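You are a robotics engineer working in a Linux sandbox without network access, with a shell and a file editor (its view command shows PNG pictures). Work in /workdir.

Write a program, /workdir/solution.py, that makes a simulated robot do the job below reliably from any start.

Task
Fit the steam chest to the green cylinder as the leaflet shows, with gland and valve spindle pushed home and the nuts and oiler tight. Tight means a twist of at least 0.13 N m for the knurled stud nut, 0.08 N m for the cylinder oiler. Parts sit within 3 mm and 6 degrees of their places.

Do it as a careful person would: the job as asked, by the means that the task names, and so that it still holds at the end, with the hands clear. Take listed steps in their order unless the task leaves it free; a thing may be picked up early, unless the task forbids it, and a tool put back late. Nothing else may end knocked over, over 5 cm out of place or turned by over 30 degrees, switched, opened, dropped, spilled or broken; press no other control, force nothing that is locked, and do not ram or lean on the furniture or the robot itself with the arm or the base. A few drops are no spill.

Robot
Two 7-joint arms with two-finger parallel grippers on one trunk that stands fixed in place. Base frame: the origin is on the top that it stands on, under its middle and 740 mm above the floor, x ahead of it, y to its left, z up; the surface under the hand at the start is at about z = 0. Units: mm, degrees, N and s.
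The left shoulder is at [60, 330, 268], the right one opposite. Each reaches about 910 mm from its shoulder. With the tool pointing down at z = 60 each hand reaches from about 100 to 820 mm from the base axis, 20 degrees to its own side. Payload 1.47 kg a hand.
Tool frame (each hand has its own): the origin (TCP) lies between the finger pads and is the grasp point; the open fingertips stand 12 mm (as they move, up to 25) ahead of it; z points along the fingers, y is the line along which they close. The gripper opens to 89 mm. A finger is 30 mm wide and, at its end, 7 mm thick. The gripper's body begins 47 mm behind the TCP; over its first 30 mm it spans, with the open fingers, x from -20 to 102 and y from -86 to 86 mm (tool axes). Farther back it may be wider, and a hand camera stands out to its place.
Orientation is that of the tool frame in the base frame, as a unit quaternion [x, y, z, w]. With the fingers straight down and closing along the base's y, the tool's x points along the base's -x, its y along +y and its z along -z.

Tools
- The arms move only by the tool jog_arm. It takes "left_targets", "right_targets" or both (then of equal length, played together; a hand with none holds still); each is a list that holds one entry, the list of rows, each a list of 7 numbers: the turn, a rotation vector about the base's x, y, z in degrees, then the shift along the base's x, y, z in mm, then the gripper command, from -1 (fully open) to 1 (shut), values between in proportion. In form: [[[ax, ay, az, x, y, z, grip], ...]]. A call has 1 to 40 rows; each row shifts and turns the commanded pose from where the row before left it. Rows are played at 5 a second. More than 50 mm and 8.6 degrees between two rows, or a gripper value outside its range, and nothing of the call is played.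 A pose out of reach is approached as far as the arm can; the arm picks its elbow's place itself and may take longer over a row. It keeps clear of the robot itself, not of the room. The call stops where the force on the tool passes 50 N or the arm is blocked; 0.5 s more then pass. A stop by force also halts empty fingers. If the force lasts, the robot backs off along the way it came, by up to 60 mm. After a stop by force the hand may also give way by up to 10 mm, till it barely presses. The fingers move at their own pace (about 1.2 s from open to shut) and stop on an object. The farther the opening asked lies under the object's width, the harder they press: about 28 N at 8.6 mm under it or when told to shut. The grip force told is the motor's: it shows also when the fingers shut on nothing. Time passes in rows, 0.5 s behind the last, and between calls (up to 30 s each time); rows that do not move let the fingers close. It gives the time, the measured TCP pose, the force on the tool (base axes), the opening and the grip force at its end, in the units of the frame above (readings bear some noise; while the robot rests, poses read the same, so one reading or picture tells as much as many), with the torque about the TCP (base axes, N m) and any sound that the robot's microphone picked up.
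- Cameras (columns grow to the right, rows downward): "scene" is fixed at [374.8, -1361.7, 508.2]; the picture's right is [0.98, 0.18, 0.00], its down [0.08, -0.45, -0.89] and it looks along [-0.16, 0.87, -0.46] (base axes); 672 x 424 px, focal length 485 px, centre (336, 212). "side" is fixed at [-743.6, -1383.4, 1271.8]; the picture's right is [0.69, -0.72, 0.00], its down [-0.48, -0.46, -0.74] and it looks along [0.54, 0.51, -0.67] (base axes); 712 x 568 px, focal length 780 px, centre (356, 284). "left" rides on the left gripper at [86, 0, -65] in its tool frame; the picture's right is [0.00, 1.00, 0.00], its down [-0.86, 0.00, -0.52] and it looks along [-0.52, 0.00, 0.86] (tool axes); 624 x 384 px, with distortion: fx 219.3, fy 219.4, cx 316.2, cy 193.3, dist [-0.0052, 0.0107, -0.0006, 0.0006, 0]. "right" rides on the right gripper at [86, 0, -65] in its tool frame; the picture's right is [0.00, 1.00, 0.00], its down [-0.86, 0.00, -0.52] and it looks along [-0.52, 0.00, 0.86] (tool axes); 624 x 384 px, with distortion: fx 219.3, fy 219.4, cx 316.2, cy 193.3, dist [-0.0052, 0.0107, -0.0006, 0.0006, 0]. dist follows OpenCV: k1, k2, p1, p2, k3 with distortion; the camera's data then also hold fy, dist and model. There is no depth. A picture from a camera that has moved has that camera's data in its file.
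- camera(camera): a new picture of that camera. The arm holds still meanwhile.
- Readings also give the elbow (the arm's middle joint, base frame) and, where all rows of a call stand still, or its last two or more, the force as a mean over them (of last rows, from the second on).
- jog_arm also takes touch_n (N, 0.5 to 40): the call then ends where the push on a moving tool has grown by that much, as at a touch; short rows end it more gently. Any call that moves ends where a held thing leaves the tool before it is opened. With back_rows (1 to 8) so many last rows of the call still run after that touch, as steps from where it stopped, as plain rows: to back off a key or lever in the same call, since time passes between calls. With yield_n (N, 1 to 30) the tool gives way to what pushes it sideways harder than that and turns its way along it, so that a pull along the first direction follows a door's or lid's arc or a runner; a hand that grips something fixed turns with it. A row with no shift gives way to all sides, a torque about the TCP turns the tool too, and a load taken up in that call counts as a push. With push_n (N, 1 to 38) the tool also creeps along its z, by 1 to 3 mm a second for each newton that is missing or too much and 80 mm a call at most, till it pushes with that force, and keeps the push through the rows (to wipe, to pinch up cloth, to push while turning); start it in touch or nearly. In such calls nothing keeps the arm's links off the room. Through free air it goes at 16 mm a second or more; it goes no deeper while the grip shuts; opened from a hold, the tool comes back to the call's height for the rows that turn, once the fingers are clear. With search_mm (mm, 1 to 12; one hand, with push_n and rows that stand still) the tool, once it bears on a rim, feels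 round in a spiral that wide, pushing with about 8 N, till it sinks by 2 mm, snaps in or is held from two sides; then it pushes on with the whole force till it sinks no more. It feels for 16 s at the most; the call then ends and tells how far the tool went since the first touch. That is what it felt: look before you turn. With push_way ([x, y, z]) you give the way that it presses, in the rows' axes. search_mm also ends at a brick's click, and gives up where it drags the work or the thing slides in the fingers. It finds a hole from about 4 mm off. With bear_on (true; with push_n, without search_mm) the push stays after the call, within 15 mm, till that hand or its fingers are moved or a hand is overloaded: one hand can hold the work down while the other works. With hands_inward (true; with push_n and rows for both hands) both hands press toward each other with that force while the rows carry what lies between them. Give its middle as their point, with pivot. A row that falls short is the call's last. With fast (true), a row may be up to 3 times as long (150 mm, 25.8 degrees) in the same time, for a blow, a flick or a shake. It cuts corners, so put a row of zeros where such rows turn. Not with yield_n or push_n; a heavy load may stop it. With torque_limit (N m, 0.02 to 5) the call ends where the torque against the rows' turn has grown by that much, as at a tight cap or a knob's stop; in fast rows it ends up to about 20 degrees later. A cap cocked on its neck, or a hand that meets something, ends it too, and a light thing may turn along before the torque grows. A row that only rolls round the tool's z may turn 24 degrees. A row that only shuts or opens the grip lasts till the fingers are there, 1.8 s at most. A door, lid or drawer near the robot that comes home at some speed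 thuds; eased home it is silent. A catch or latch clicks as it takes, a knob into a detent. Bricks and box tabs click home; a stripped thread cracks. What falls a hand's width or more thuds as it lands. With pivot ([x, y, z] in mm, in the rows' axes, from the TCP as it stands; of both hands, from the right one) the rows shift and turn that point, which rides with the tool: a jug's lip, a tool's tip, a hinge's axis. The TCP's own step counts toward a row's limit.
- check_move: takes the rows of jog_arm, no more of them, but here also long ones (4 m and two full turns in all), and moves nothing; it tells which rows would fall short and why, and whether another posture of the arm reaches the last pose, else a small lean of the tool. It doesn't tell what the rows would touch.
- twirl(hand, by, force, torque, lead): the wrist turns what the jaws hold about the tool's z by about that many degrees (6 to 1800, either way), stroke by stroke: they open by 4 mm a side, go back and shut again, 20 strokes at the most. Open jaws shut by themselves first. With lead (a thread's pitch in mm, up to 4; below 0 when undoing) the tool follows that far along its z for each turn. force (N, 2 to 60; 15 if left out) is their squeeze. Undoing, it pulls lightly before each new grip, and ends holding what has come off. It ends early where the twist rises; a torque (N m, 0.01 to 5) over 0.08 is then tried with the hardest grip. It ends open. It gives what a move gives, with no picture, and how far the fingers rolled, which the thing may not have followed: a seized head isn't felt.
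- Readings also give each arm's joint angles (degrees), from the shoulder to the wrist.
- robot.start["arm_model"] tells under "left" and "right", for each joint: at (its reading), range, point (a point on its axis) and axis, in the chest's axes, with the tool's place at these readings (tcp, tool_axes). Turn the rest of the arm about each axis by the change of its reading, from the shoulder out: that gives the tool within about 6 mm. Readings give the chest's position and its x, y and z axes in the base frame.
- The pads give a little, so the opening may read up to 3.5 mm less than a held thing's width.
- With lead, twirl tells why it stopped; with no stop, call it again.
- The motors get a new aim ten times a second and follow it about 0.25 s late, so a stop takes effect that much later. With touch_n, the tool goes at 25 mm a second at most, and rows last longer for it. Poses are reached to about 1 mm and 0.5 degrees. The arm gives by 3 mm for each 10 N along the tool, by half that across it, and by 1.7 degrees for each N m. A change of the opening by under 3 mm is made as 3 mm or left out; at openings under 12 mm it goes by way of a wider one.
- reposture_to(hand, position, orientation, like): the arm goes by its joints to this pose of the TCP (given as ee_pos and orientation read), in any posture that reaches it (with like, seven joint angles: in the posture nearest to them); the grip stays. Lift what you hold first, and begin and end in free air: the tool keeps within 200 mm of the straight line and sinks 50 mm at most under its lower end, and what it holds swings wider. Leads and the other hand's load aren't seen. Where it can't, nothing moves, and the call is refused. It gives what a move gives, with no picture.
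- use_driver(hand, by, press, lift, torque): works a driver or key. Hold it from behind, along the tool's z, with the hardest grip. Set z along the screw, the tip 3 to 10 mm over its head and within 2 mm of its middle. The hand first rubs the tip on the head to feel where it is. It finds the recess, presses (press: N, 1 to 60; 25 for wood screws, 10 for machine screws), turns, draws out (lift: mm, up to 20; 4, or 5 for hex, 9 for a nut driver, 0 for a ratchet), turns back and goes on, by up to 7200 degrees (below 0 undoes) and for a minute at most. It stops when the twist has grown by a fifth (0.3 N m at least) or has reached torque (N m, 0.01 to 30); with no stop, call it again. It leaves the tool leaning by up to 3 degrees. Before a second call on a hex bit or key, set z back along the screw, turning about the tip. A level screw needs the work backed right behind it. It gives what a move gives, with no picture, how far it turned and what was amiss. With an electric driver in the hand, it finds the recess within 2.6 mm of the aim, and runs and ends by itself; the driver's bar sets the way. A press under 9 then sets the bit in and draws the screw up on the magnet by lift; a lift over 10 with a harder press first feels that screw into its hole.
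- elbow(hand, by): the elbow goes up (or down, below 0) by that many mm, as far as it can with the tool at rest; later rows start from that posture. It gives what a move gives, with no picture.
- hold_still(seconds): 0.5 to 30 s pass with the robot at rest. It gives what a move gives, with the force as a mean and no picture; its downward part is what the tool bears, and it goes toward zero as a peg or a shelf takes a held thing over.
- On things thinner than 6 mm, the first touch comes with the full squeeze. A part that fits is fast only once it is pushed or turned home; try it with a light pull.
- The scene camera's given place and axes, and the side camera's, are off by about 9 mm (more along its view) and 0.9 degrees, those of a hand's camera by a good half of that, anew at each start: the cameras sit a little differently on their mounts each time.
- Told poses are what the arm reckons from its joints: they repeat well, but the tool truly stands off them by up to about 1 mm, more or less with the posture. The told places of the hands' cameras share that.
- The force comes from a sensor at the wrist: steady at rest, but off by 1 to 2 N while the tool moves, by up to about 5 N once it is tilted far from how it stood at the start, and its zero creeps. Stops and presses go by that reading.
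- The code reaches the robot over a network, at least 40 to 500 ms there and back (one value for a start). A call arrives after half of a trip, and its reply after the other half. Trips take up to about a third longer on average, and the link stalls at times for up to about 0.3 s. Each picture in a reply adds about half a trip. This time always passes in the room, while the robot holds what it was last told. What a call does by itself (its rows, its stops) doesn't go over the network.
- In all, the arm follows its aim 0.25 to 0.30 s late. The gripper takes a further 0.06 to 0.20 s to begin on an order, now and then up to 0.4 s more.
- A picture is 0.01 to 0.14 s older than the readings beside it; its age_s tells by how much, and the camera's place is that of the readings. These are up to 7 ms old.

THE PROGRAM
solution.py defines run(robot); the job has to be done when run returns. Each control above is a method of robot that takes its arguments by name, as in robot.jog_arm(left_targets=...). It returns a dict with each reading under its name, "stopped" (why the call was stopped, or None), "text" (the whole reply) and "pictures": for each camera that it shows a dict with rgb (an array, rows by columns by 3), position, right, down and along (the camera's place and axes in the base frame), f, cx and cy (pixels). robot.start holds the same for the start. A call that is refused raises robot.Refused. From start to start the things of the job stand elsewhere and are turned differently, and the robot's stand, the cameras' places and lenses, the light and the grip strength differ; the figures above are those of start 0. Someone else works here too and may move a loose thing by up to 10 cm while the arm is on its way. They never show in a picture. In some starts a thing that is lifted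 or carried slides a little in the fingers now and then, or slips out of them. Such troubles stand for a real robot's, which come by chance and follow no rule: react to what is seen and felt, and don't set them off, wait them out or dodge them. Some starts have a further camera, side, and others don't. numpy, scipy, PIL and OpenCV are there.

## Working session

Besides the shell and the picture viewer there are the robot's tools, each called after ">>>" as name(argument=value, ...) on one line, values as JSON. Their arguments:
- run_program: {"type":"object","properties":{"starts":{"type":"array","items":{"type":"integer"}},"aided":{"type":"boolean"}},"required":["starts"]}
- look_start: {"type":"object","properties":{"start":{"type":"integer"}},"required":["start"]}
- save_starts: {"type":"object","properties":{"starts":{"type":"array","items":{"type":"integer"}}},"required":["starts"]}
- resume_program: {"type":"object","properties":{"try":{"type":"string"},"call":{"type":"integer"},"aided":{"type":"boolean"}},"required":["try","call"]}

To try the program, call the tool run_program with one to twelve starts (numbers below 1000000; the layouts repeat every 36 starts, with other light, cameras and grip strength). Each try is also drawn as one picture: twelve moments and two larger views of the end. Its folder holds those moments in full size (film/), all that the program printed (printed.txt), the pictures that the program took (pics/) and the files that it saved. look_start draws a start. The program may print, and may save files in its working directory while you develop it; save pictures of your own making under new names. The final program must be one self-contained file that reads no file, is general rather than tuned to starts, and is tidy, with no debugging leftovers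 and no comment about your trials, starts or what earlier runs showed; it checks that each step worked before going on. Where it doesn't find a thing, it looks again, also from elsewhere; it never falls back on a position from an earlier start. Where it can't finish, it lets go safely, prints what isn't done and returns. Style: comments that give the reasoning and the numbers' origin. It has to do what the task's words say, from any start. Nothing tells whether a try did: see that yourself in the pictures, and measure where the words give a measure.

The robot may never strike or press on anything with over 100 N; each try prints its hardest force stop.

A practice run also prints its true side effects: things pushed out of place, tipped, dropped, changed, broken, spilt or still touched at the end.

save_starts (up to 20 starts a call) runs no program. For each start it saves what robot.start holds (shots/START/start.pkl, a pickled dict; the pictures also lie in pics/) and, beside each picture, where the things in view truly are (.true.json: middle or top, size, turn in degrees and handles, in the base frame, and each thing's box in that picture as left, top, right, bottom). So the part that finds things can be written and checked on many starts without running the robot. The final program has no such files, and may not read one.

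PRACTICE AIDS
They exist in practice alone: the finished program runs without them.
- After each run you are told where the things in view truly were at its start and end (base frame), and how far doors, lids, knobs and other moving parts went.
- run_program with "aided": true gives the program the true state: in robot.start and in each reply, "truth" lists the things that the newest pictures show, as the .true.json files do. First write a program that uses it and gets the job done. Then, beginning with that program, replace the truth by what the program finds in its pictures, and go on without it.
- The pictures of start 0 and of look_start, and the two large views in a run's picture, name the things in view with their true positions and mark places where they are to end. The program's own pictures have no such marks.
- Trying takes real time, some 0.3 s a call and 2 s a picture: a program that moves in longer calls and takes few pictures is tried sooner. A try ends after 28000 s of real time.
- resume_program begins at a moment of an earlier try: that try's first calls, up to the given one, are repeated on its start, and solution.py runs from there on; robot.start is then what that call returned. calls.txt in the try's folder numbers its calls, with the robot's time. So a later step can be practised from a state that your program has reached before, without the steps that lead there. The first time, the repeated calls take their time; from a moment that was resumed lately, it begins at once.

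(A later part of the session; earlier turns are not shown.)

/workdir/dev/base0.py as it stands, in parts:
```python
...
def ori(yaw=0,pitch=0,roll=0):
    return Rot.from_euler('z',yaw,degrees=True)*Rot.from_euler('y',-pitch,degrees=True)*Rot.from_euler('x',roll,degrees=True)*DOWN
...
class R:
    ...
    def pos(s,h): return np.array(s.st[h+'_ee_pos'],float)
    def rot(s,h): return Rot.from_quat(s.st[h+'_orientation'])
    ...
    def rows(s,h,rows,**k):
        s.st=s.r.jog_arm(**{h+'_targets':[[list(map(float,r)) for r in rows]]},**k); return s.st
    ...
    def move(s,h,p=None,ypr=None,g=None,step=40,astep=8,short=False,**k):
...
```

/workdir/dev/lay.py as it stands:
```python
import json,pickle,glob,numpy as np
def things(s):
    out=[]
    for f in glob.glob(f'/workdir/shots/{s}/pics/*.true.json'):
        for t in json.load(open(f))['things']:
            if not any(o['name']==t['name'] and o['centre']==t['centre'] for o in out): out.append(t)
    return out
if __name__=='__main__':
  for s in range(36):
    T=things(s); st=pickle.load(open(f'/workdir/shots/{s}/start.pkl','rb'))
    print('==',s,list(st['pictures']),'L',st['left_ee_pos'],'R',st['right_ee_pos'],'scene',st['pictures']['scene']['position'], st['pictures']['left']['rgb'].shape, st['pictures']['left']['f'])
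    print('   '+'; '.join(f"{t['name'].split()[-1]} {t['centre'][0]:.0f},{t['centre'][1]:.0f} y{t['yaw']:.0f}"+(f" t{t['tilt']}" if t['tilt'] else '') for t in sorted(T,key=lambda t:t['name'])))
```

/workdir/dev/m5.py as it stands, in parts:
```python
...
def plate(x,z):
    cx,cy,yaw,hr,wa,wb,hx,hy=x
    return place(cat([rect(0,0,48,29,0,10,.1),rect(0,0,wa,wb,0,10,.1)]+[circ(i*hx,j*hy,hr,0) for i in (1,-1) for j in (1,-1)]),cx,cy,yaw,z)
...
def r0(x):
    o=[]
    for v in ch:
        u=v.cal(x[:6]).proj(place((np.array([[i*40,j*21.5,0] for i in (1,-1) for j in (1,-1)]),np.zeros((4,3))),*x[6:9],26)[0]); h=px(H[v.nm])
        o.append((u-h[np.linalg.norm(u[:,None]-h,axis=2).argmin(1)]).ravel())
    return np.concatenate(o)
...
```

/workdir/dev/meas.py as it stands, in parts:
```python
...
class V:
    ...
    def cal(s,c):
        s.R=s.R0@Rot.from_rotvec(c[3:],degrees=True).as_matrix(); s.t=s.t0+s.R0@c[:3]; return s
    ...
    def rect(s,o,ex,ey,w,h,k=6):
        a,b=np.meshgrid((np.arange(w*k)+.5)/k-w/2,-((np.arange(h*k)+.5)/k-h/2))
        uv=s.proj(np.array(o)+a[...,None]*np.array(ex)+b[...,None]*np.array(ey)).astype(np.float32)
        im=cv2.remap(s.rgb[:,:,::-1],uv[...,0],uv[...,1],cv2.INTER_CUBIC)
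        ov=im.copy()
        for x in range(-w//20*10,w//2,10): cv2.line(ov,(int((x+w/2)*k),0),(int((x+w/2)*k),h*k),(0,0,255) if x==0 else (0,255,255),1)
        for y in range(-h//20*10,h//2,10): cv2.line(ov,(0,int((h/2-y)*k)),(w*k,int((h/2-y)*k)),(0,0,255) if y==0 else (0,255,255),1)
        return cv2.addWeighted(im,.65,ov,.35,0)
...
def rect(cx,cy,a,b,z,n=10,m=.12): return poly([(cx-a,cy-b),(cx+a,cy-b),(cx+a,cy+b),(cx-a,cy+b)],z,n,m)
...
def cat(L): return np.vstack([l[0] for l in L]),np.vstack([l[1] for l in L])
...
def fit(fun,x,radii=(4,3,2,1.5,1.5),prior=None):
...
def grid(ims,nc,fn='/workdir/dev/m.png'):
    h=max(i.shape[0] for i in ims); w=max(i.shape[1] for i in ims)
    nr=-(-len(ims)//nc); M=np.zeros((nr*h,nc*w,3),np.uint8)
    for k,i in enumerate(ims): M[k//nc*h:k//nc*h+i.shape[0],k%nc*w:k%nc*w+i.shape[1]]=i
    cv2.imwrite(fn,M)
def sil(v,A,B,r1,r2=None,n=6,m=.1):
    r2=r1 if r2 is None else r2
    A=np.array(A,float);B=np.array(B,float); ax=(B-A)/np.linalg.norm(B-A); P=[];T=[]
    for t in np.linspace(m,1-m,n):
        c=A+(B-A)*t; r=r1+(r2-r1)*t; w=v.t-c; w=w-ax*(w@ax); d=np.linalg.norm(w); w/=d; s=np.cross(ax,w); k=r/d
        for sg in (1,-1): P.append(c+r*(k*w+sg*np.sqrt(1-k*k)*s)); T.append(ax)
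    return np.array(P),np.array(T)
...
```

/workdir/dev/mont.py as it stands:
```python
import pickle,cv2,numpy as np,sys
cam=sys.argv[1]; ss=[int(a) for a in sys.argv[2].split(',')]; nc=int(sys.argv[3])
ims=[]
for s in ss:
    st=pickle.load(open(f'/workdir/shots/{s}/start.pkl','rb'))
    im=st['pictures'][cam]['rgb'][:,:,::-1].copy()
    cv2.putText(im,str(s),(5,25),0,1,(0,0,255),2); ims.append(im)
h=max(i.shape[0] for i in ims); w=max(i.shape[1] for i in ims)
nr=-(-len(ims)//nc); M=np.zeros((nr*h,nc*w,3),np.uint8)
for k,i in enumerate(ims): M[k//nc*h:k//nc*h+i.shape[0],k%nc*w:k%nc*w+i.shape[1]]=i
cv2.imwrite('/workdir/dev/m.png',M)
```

View /workdir/dev/m.png

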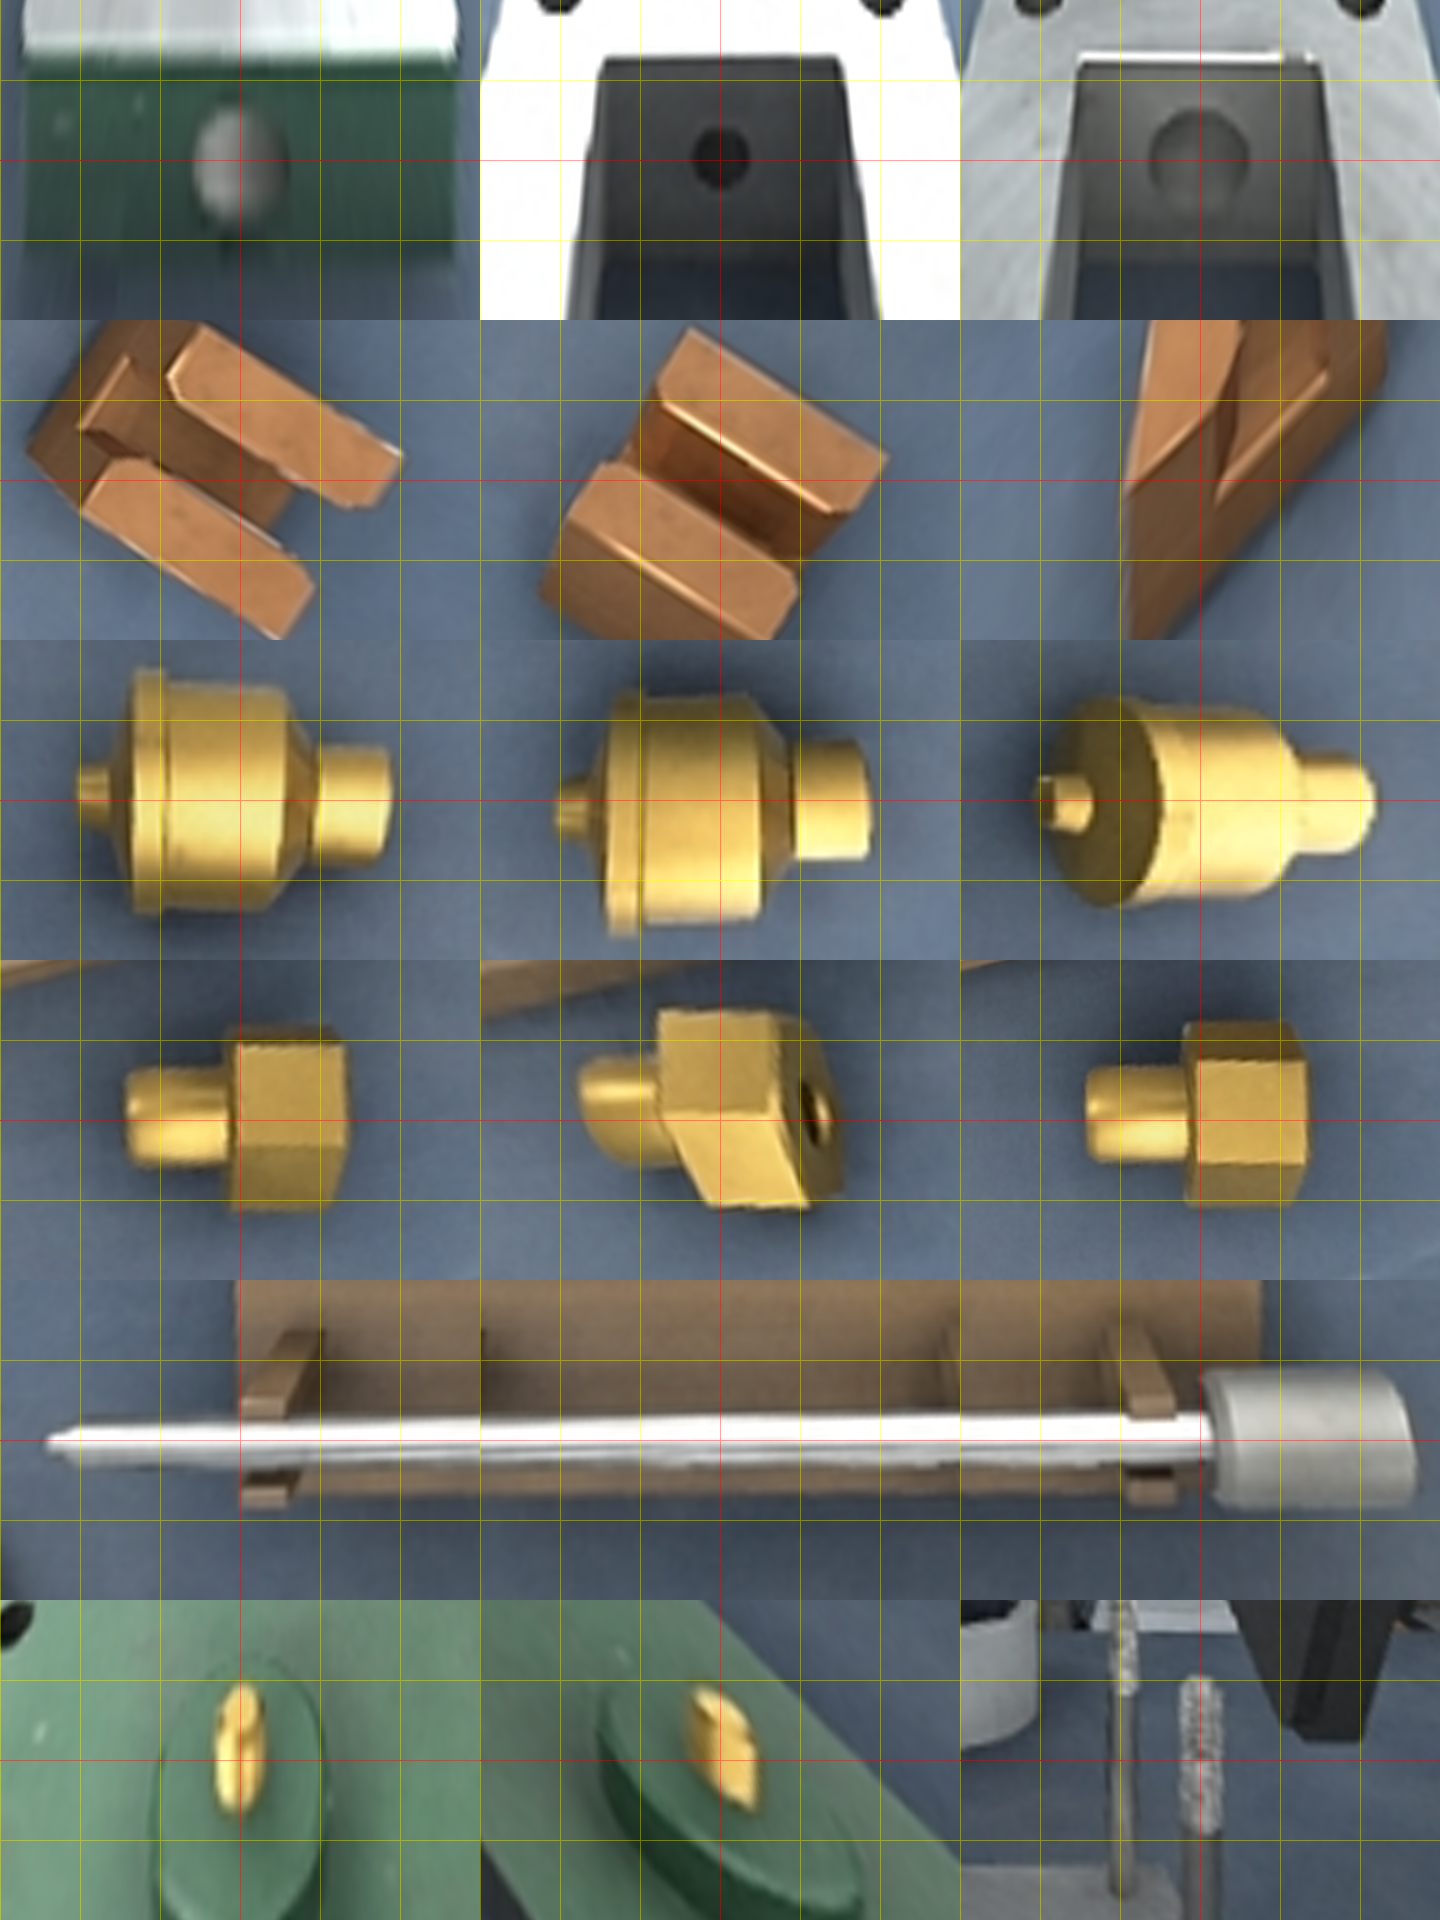

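```bash
cd /workdir/dev; cat > m6.py <<'E'
from meas import *
ch=[V(f'chest{k}') for k in range(3)]; gs=[V(f'gasket{k}') for k in range(2)]; va=[V(f'valve{k}') for k in range(2)]
exec(open('m5.py').read().split('def plate')[1].join(['def plate','']).split('s=least')[0])
s=least_squares(lambda x:np.r_[r0(x),(x[8]+134)*10],[0]*6+[375,160,-134]); print(s.x,np.abs(s.fun).max())
def fun(x):
    return [(v.cal(x[:6]),*plate(x[6:14],26)) for v in ch]+[(v.cal(x[:6]),*plate(x[14:22],22)) for v in gs]
pr=np.zeros(22); pr[8]=30
x=fit(fun,[*s.x,3.2,32,15,40,21.5,303.5,318.5,-84,3.3,31,15,40,21.5],radii=(4,3,2,1.5,1.2,1.2),prior=pr)
print(x[:6],x[6:14],x[14:],sep='\n')
cl=x[:6]; cr=np.array([3.61,1.93,-11.9,0.2,-0.59,-0.75])
def ax(y): y=np.radians(y); return np.array([np.cos(y),np.sin(y),0]),np.array([-np.sin(y),np.cos(y),0])
Z=np.array([0,0,1.])
ims=[]
ex,ey=ax(128); c=np.array([186.5,191.5,22])
ims+=[v.cal(cl).rect(c,ex,ey,60,40,8) for v in va]
ims.append(va[0].rect(c-ex*15-Z*11,ey,Z,60,40,8))
ex,ey=ax(-84); c=np.array([*x[14:16],20])
ims+=[gs[1].rect(c+ex*20-ey*k,ex,ey,60,40,8) for k in (40,-40)]
ims.append(V('spin0').cal(cr).rect([324,-307-6,10],[1,0,0],Z,60,40,8))
grid(ims,3)
# revolved parts
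def rev(v,o,a,prof):
    return cat([sil(v,o+a*s0,o+a*s1,r0,r1,5,.25) for s0,s1,r0,r1 in prof])
def ring(o,a,r,n=24):
    u=np.cross(a,Z); u/=np.linalg.norm(u); w=np.cross(a,u); t=np.arange(n)*2*np.pi/n
    return o+r*(np.cos(t)[:,None]*u+np.sin(t)[:,None]*w),-np.sin(t)[:,None]*u+np.cos(t)[:,None]*w
vs=[V(f'oiler{k}').cal(cr) for k in range(4)]
def fo(x):
    o=x[:3]; a=Rot.from_euler('ZY',x[3:5],degrees=True).apply([1,0,0])
    return [(v,*rev(v,o,a,[(-19,-15,x[5],x[5]),(-12,-9,x[6],x[6]),(-8,4,x[7],x[7]),(10,18,x[8],x[8])])) for v in vs]
x=fit(fo,[439.5,-246.5,12.5,30,3,3,13,12,6.5],prior=np.r_[.3,.3,np.zeros(7)]); print('oiler',x)
vs=[V(f'spin{k}').cal(cr) for k in range(2)]
def fo(x):
    o=x[:3]; a=Rot.from_euler('ZY',x[3:5],degrees=True).apply([1,0,0])
    return [(v,*rev(v,o,a,[(-58,-42,x[5],x[5]),(-30,0,x[5],x[5]),(0,28,x[5],x[5]),(42,62,x[6],x[6])])) for v in vs]
x=fit(fo,[279.7,-324.5,25,-91,0,3,7.5],prior=np.r_[0,.3,np.zeros(5)]); print('spindle',x)
E
python3 m6.py; python3 - <<'E'
import sys; sys.path.insert(0,'/workdir/dev')
from lay import things
seen={}
for s in range(36):
    for t in things(s): seen.setdefault(t['name'],set()).add((tuple(t['size']),tuple(t['foot_top_z'])))
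for k,v in seen.items(): print(k,v)
E
```

```text
[  -0.23   -3.89   -2.75   -0.51    0.26   -0.37  375.65  160.7  -134.  ] 0.3332169882816345
med 0.162 705
[ 0.45 -3.8  -2.85 -0.43 -0.06 -0.49]
[ 375.71  160.83 -134.      3.11   31.98   15.     40.02   21.5 ]
[303.79 318.76 -83.36   3.14  30.5   15.02  40.    21.55]
med 0.145 141
oiler [ 439.59 -246.65   12.43   29.84    3.96    3.13   12.9    12.      6.4 ]
med 0.162 73
spindle [ 280.88 -324.5    25.5   -91.66    1.03    0.96    7.52]
copper gasket {((96.0, 58.0, 2.0), (20.0, 22.0))}
steam chest {((96.0, 58.0, 26.0), (0.0, 26.0))}
slide valve {((30.0, 28.0, 22.0), (0.0, 22.0))}
brass gland {((26.0, 23.0, 20.0), (0.0, 20.0))}
valve spindle {((128.0, 15.0, 15.0), (16.0, 34.0))}
chest cover {((96.0, 58.0, 26.0), (0.0, 26.0))}
cylinder oiler {((26.0, 26.0, 38.0), (-2.0, 27.0))}
knurled stud nut {((18.0, 18.0, 12.0), (0.0, 12.0))}
spindle rest {((100.0, 35.0, 27.0), (0.0, 27.0))}
knurled hub nut {((42.0, 42.0, 11.0), (0.0, 11.0))}
domed hub cap {((32.0, 32.0, 23.0), (0.0, 23.0))}
flanged axle bush {((21.0, 21.0, 36.0), (8.0, 44.0))}
green cylinder {((162.0, 100.0, 130.0), (0.0, 130.0))}
gasket rack {((75.0, 170.0, 20.0), (0.0, 20.0))}
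leaflet {((420.0, 193.0, 265.0), (0.0, 265.0))}
steel spoke {((90.0, 16.0, 4.0), (20.0, 24.0))}
idler gear {((55.0, 55.0, 38.0), (0.0, 38.0))}
double gear {((75.0, 75.0, 38.0), (0.0, 38.0))}
peg board {((40.0, 40.0, 20.0), (0.0, 20.0))}
```

View /workdir/dev/m.png

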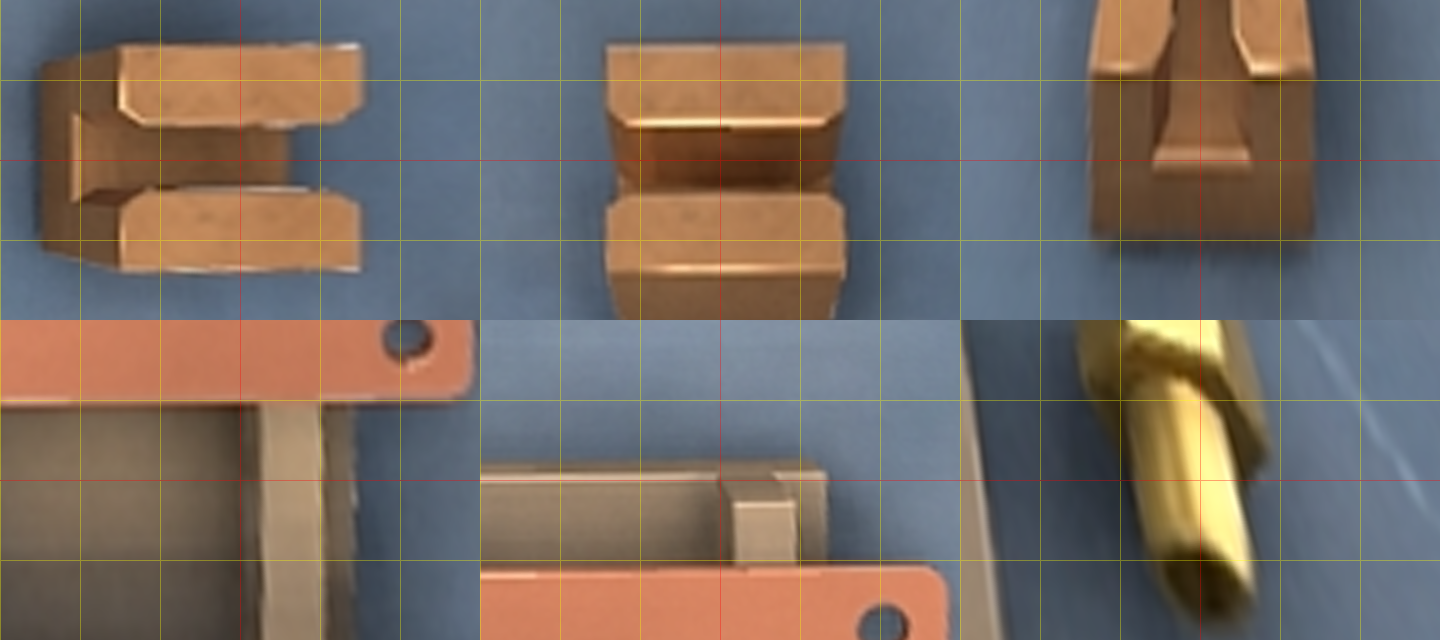

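```bash
cd /workdir/dev; python3 - <<'E'
from lay import things
import numpy as np
names=['copper gasket','steam chest','slide valve','brass gland','valve spindle','chest cover','cylinder oiler','knurled stud nut']
for s in range(36):
    T=things(s); cy=[t for t in T if t['name']=='green cylinder']
    o=[]
    for t in T:
        if t['name'] in names:
            p=np.array(t['centre'][:2]); r=np.hypot(*(p-[60,-330])); l=np.hypot(*(p-[60,330])); z=np.hypot(*p)
            if min(r,l)<190 or z<150: o.append(f"{t['name'].split()[-1]}({p[0]:.0f},{p[1]:.0f}) R{r:.0f} L{l:.0f} P{z:.0f}")
    far=max(np.hypot(*(np.array(t['centre'][:2])-[60,-330])) for t in T if t['name'] in names)
    print(s,cy[0]['centre'][:2] if cy else None,sum(t['name'] in names for t in T),'farR %.0f'%far,'; '.join(o))
E
cd /workdir; python3 dev/mont.py scene 0,2,3,4,9,10,11,12,15,23,26,29 3
```

```text
0 None 12 farR 632 gasket(180,-193) R182 L537 P264; valve(175,-475) R185 L813 P506; gland(203,-331) R143 L676 P388
1 [296.0, 96.0] 12 farR 844 valve(220,320) R669 L160 P388; spindle(98,-102) R231 L434 P141; nut(168,-207) R164 L548 P267
2 [296.0, -204.0] 12 farR 514 chest(117,-194) R147 L527 P227; nut(109,-398) R84 L730 P413; nut(71,-519) R189 L849 P524
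3 None 12 farR 499 chest(113,-168) R170 L501 P202
4 [296.0, -204.0] 12 farR 480 valve(119,-235) R112 L568 P263; spindle(178,-352) R120 L692 P394; oiler(189,-238) R158 L582 P304
5 [296.0, -4.0] 12 farR 692 gasket(208,308) R655 L150 P372; valve(186,191) R536 L188 P267; nut(140,20) R359 L320 P141
6 [296.0, -4.0] 12 farR 738 chest(131,162) R497 L182 P208; oiler(184,-403) R144 L743 P443
7 [296.0, -4.0] 12 farR 717 gasket(211,353) R699 L153 P411; valve(108,22) R355 L312 P110; spindle(209,-293) R154 L641 P360
8 [296.0, -4.0] 12 farR 662 gland(111,-86) R249 L419 P140; cover(91,99) R430 L233 P134
9 [296.0, -4.0] 12 farR 737 chest(155,185) R524 L173 P241; spindle(117,-203) R139 L536 P234; nut(83,80) R411 L251 P115
10 [296.0, -204.0] 12 farR 590 spindle(197,-420) R164 L762 P464; oiler(87,-498) R170 L828 P506
11 [296.0, -104.0] 12 farR 706 gasket(186,223) R567 L165 P290; spindle(214,-368) R159 L715 P426; nut(148,-364) R94 L700 P393
12 None 12 farR 401 chest(159,-191) R171 L530 P249
13 [296.0, -104.0] 12 farR 651 valve(146,-32) R310 L372 P149; spindle(201,-365) R145 L709 P417; nut(180,-277) R131 L619 P330
14 [296.0, -104.0] 12 farR 528 spindle(216,-359) R159 L706 P419
15 None 12 farR 386 chest(77,-161) R170 L491 P178; spindle(64,-511) R181 L841 P515; nut(163,-456) R163 L793 P484
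16 [296.0, -4.0] 12 farR 724 gasket(205,318) R664 L145 P378; spindle(108,-178) R159 L510 P208; nut(125,-60) R278 L395 P139
17 [296.0, -204.0] 12 farR 530 gasket(116,66) R400 L270 P133; valve(178,-263) R136 L605 P318; spindle(169,-470) R177 L807 P499; nut(150,-197) R161 L535 P248
18 [246.0, 46.0] 12 farR 723 gasket(230,350) R701 L171 P419; chest(22,127) R459 L207 P129; oiler(141,-3) R337 L343 P141
19 [296.0, -104.0] 12 farR 736 spindle(191,-351) R133 L693 P400
20 [296.0, -4.0] 12 farR 762 valve(98,30) R362 L302 P102
21 [246.0, -154.0] 12 farR 581 chest(117,49) R383 L287 P127; gland(113,-96) R240 L429 P148; spindle(214,-399) R169 L745 P453; oiler(38,-144) R187 L475 P149; nut(237,-282) R183 L637 P368; nut(104,-189) R148 L521 P216
22 [296.0, -304.0] 12 farR 541 gasket(139,15) R354 L325 P140; cover(160,-196) R167 L535 P253; oiler(56,-438) R108 L768 P442; nut(201,-298) R145 L644 P359
23 [296.0, -4.0] 12 farR 744 valve(137,410) R744 L111 P432; nut(100,-105) R229 L437 P145; nut(107,-252) R91 L584 P274
24 None 12 farR 636 nut(164,-430) R144 L767 P460
25 None 12 farR 472 valve(199,-222) R176 L569 P298; oiler(196,-447) R179 L789 P488; nut(189,-301) R132 L644 P355
26 [296.0, 96.0] 12 farR 797 chest(132,464) R797 L152 P482
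27 [296.0, -204.0] 12 farR 637 gland(116,-210) R132 L543 P240; spindle(148,-447) R146 L782 P471; nut(231,-335) R171 L687 P407; nut(205,-237) R172 L585 P313
28 [296.0, -104.0] 12 farR 685 gasket(111,190) R522 L149 P220; chest(140,15) R354 L325 P141; gland(68,-146) R184 L476 P161; spindle(227,-372) R172 L722 P436; nut(229,-246) R189 L600 P336; nut(152,-218) R145 L556 P266
29 [296.0, -4.0] 12 farR 712 gasket(207,301) R648 L150 P365; nut(37,-190) R142 L521 P194
30 None 12 farR 400 valve(205,-273) R156 L620 P341; nut(206,-432) R178 L776 P479
31 [296.0, -204.0] 12 farR 536 chest(130,-15) R323 L352 P131; spindle(131,-453) R142 L786 P472; cover(126,-209) R138 L543 P244
32 [296.0, -4.0] 12 farR 723 gasket(202,330) R675 L142 P387; chest(122,-19) R317 L354 P123; valve(145,198) R535 L157 P245; gland(85,101) R432 L230 P132; spindle(111,-181) R157 L514 P212
33 [296.0, -4.0] 12 farR 716 gasket(239,314) R668 L180 P395; oiler(122,-242) R108 L575 P271
34 None 12 farR 467 chest(75,-511) R182 L841 P516; valve(61,-113) R217 L443 P128; nut(165,-404) R128 L741 P436; nut(213,-302) R156 L650 P370
35 [296.0, -4.0] 12 farR 778 gasket(176,202) R544 L173 P268; oiler(162,-283) R112 L621 P326; nut(70,-53) R277 L383 P88; nut(87,11) R342 L320 P88
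```

View /workdir/dev/m.png

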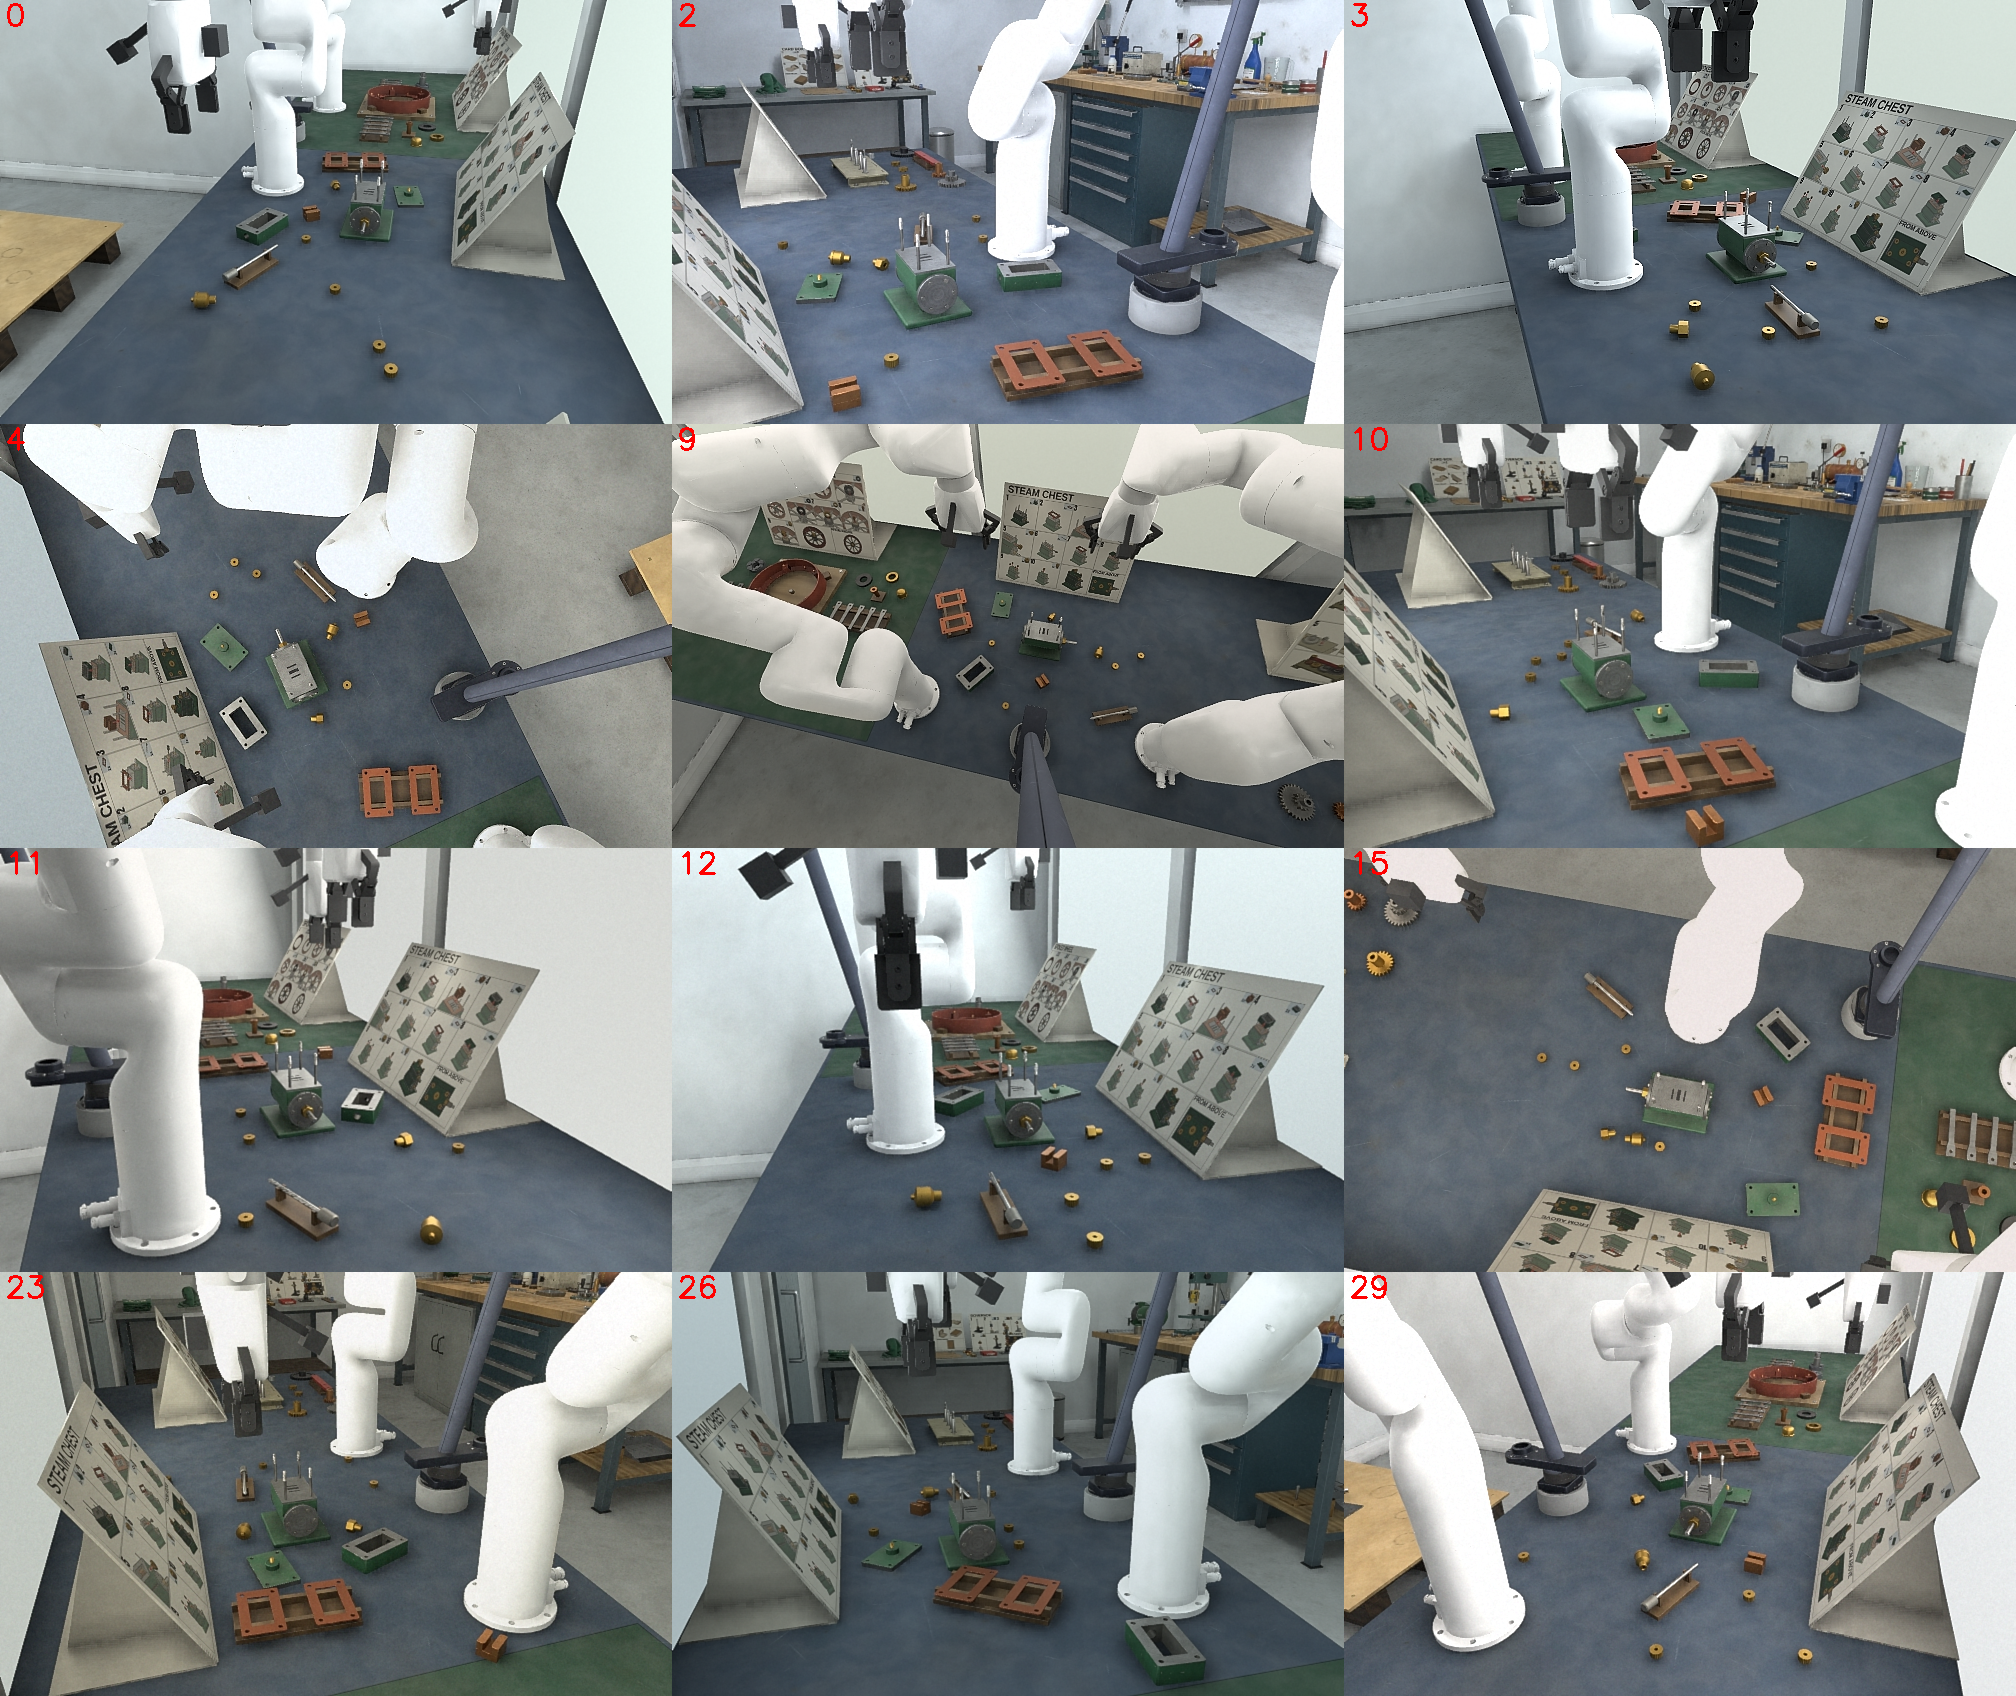

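```bash
cd /workdir; cat dev/base0.py > solution.py; cat >> solution.py <<'E'
def run(robot):
    b=R(robot); h='right'
    b.move('left',[300,450,330],(-70,0))
    r=b.move(h,[330,-500,250],(150,0))
    print(r['text'])
    def show(tag,r): print(tag,r[h+'_ee_pos'],r[h+'_orientation'],r['clock'],r[h+'_force'],r[h+'_width'])
    def cam():
        p=robot.camera(camera=h)['pictures'][h]; print('   cam',p['position'],p['along'],p['right'])
    show('arr',r); cam()
    show('hold',robot.hold_still(seconds=.5)); cam()
    show('hold',robot.hold_still(seconds=1)); cam()
    show('zero',b.rows(h,[[0,0,0,0,0,0,-1]])); 
    show('zero',b.rows(h,[[0,0,0,0,0,0,-1]])); cam()
    for d in ([.3,0,0],[.3,0,0],[0,.5,0],[0,-.5,0],[0,0,1],[0,0,-1],[1,1,0],[-1,-1,0],[5,0,0],[0,5,0],[0,0,-5],[0,0,-30],[0,0,-30]):
        show(d,b.rows(h,[[0,0,0,*d,-1]]))
    cam()
    for d in ([0,0,.3],[0,0,-.3],[.3,0,0],[0,.3,0],[0,0,2]):
        show(d,b.rows(h,[[*d,0,0,0,-1]]))
    for g in (-.5,0,.5,.8,1,-1):
        show(g,b.rows(h,[[0,0,0,0,0,0,g]]))
    p0=b.pos(h); q0=b.rot(h)
    for rad in (170,140,120,100,84):
      for rel,tilt in ((180,0),(180,15),(180,30),(135,0),(90,0),(90,20)):
        az=-40; u=np.array([np.cos(np.radians(az)),np.sin(np.radians(az)),0])
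        p=np.array([60,-330,27])+u*rad
        q=Rot.from_rotvec(np.cross([0,0,1],u)*tilt,degrees=True)*ori(az+rel)
        w=(q*q0.inv()).as_rotvec(degrees=True)
        top=np.array([60,-330,150])+u*230
        r=robot.check_move(right_targets=[[[*w,*(top-p0),0],[0,0,0,*(p+[0,0,60]-top),0],[0,0,0,0,0,-60,0]]])
        print(rad,rel,tilt,r['text'])
    print(r)
E
```

```text
(no output)
```

>>> run_program(starts=[5])

```text
start 5: the program ran to its end; ended at 63 s after 65 calls; force stops 0; side effects: none; picture: runs/006_start5/film.png
truly, at the start (base frame, mm): copper gasket middle [208.0, 308.0, 21.0], turned -84.0 degrees; steam chest middle [375.0, 160.0, 13.0], turned -134.0 degrees; slide valve middle [186.0, 191.0, 11.0], turned 128.0 degrees; brass gland middle [337.0, -248.0, 10.0], turned 81.0 degrees; valve spindle middle [280.0, -324.0, 25.0], turned -91.0 degrees; copper gasket middle [303.0, 318.0, 21.0], turned -84.0 degrees; chest cover middle [332.0, -135.0, 13.0], turned -175.0 degrees; cylinder oiler middle [440.0, -246.0, 12.0], turned 30.0 degrees; knurled stud nut middle [471.0, -3.0, 6.0], turned 140.0 degrees; knurled stud nut middle [140.0, 20.0, 6.0], turned 61.0 degrees; knurled stud nut middle [409.0, 60.0, 6.0], turned -169.0 degrees; knurled stud nut middle [244.0, -230.0, 6.0], turned -122.0 degrees; green cylinder middle [296.0, -4.0, 65.0], turned -90.0 degrees; leaflet middle [610.0, 1.0, 133.0], turned -90.0 degrees; spindle rest middle [280.0, -327.0, 14.0], turned -91.0 degrees; gasket rack middle [255.0, 313.0, 10.0], turned -84.0 degrees
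truly, at the end (base frame, mm): copper gasket middle [208.0, 308.0, 21.0], turned -84.0 degrees; steam chest middle [375.0, 160.0, 13.0], turned -134.0 degrees; slide valve middle [186.0, 191.0, 11.0], turned 128.0 degrees; brass gland middle [337.0, -248.0, 10.0], turned 81.0 degrees; valve spindle middle [280.0, -324.0, 25.0], turned -91.0 degrees; copper gasket middle [303.0, 318.0, 21.0], turned -84.0 degrees; chest cover middle [332.0, -135.0, 13.0], turned -175.0 degrees; cylinder oiler middle [440.0, -246.0, 12.0], turned 30.0 degrees; knurled stud nut middle [471.0, -3.0, 6.0], turned 140.0 degrees; knurled stud nut middle [140.0, 20.0, 6.0], turned 61.0 degrees; knurled stud nut middle [409.0, 60.0, 6.0], turned -169.0 degrees; knurled stud nut middle [244.0, -230.0, 6.0], turned -122.0 degrees; spindle rest middle [280.0, -327.0, 14.0], turned -91.0 degrees; idler gear middle [131.0, -640.0, 19.0], turned -73.0 degrees; steel spoke middle [256.0, 525.0, 22.0], turned 1.0 degrees; flanged axle bush middle [356.0, 580.0, 26.0], turned -90.0 degrees
turned by [-3.0, 30.0, 0.0] degrees about the base axes)
100 180 15 right hand would fall short: row 3 (row 3: the arm would meet the robot's body; short by 47.0 mm and 0.0 degrees; no clear posture reaches the last pose from here; it does with the tool turned by [-1.0, 15.0, 3.0] degrees about the base axes)
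100 180 30 every row is in reach
100 135 0 right hand would fall short: row 2, 3 (row 2: joint 2, 4 at its end (1 is at the shoulder); short by 41.0 mm and 0.0 degrees; no clear posture reaches the last pose from here)
100 90 0 right hand would fall short: row 2, 3 (row 2: the arm would meet the robot's body; short by 66.0 mm and 0.0 degrees; no clear posture reaches the last pose from here)
100 90 20 right hand would fall short: row 2, 3 (row 2: the arm would meet the robot's body; short by 33.0 mm and 0.0 degrees; no clear posture reaches the last pose from here)
84 180 0 right hand would fall short: row 2, 3 (row 2: joint 2, 4 at its end (1 is at the shoulder); short by 54.0 mm and 0.0 degrees; no clear posture reaches the last pose from here)
84 180 15 right hand would fall short: row 2, 3 (row 2: the arm would meet the robot's body; short by 20.0 mm and 0.0 degrees; no clear posture reaches the last pose from here; it does with the tool turned by [-2.0, 29.0, 5.0] degrees about the base axes)
84 180 30 right hand would fall short: row 2, 3 (row 2: the arm would meet the robot's body; short by 7.0 mm and 0.0 degrees; no clear posture reaches the last pose from here; it does with the tool turned by [10.0, -8.0, -7.0] degrees about the base axes)
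84 135 0 right hand would fall short: row 2, 3 (row 2: joint 2, 4 at its end (1 is at the shoulder); short by 54.0 mm and 0.0 degrees; no clear posture reaches the last pose from here)
84 90 0 right hand would fall short: row 2, 3 (row 2: the arm would meet the robot's body; short by 78.0 mm and 0.0 degrees; no clear posture reaches the last pose from here)
84 90 20 right hand would fall short: row 2, 3 (row 2: the arm would meet the robot's body; short by 50.0 mm and 0.0 degrees; no clear posture reaches the last pose from here)
{'stopped': None, 'text': "right hand would fall short: row 2, 3 (row 2: the arm would meet the robot's body; short by 50.0 mm and 0.0 degrees; no clear posture reaches the last pose from here)", 'right hand would fall short': "row 2, 3 (row 2: the arm would meet the robot's body; short by 50.0 mm and 0.0 degrees; no clear posture reaches the last pose from here)", 'pictures': {}}
```

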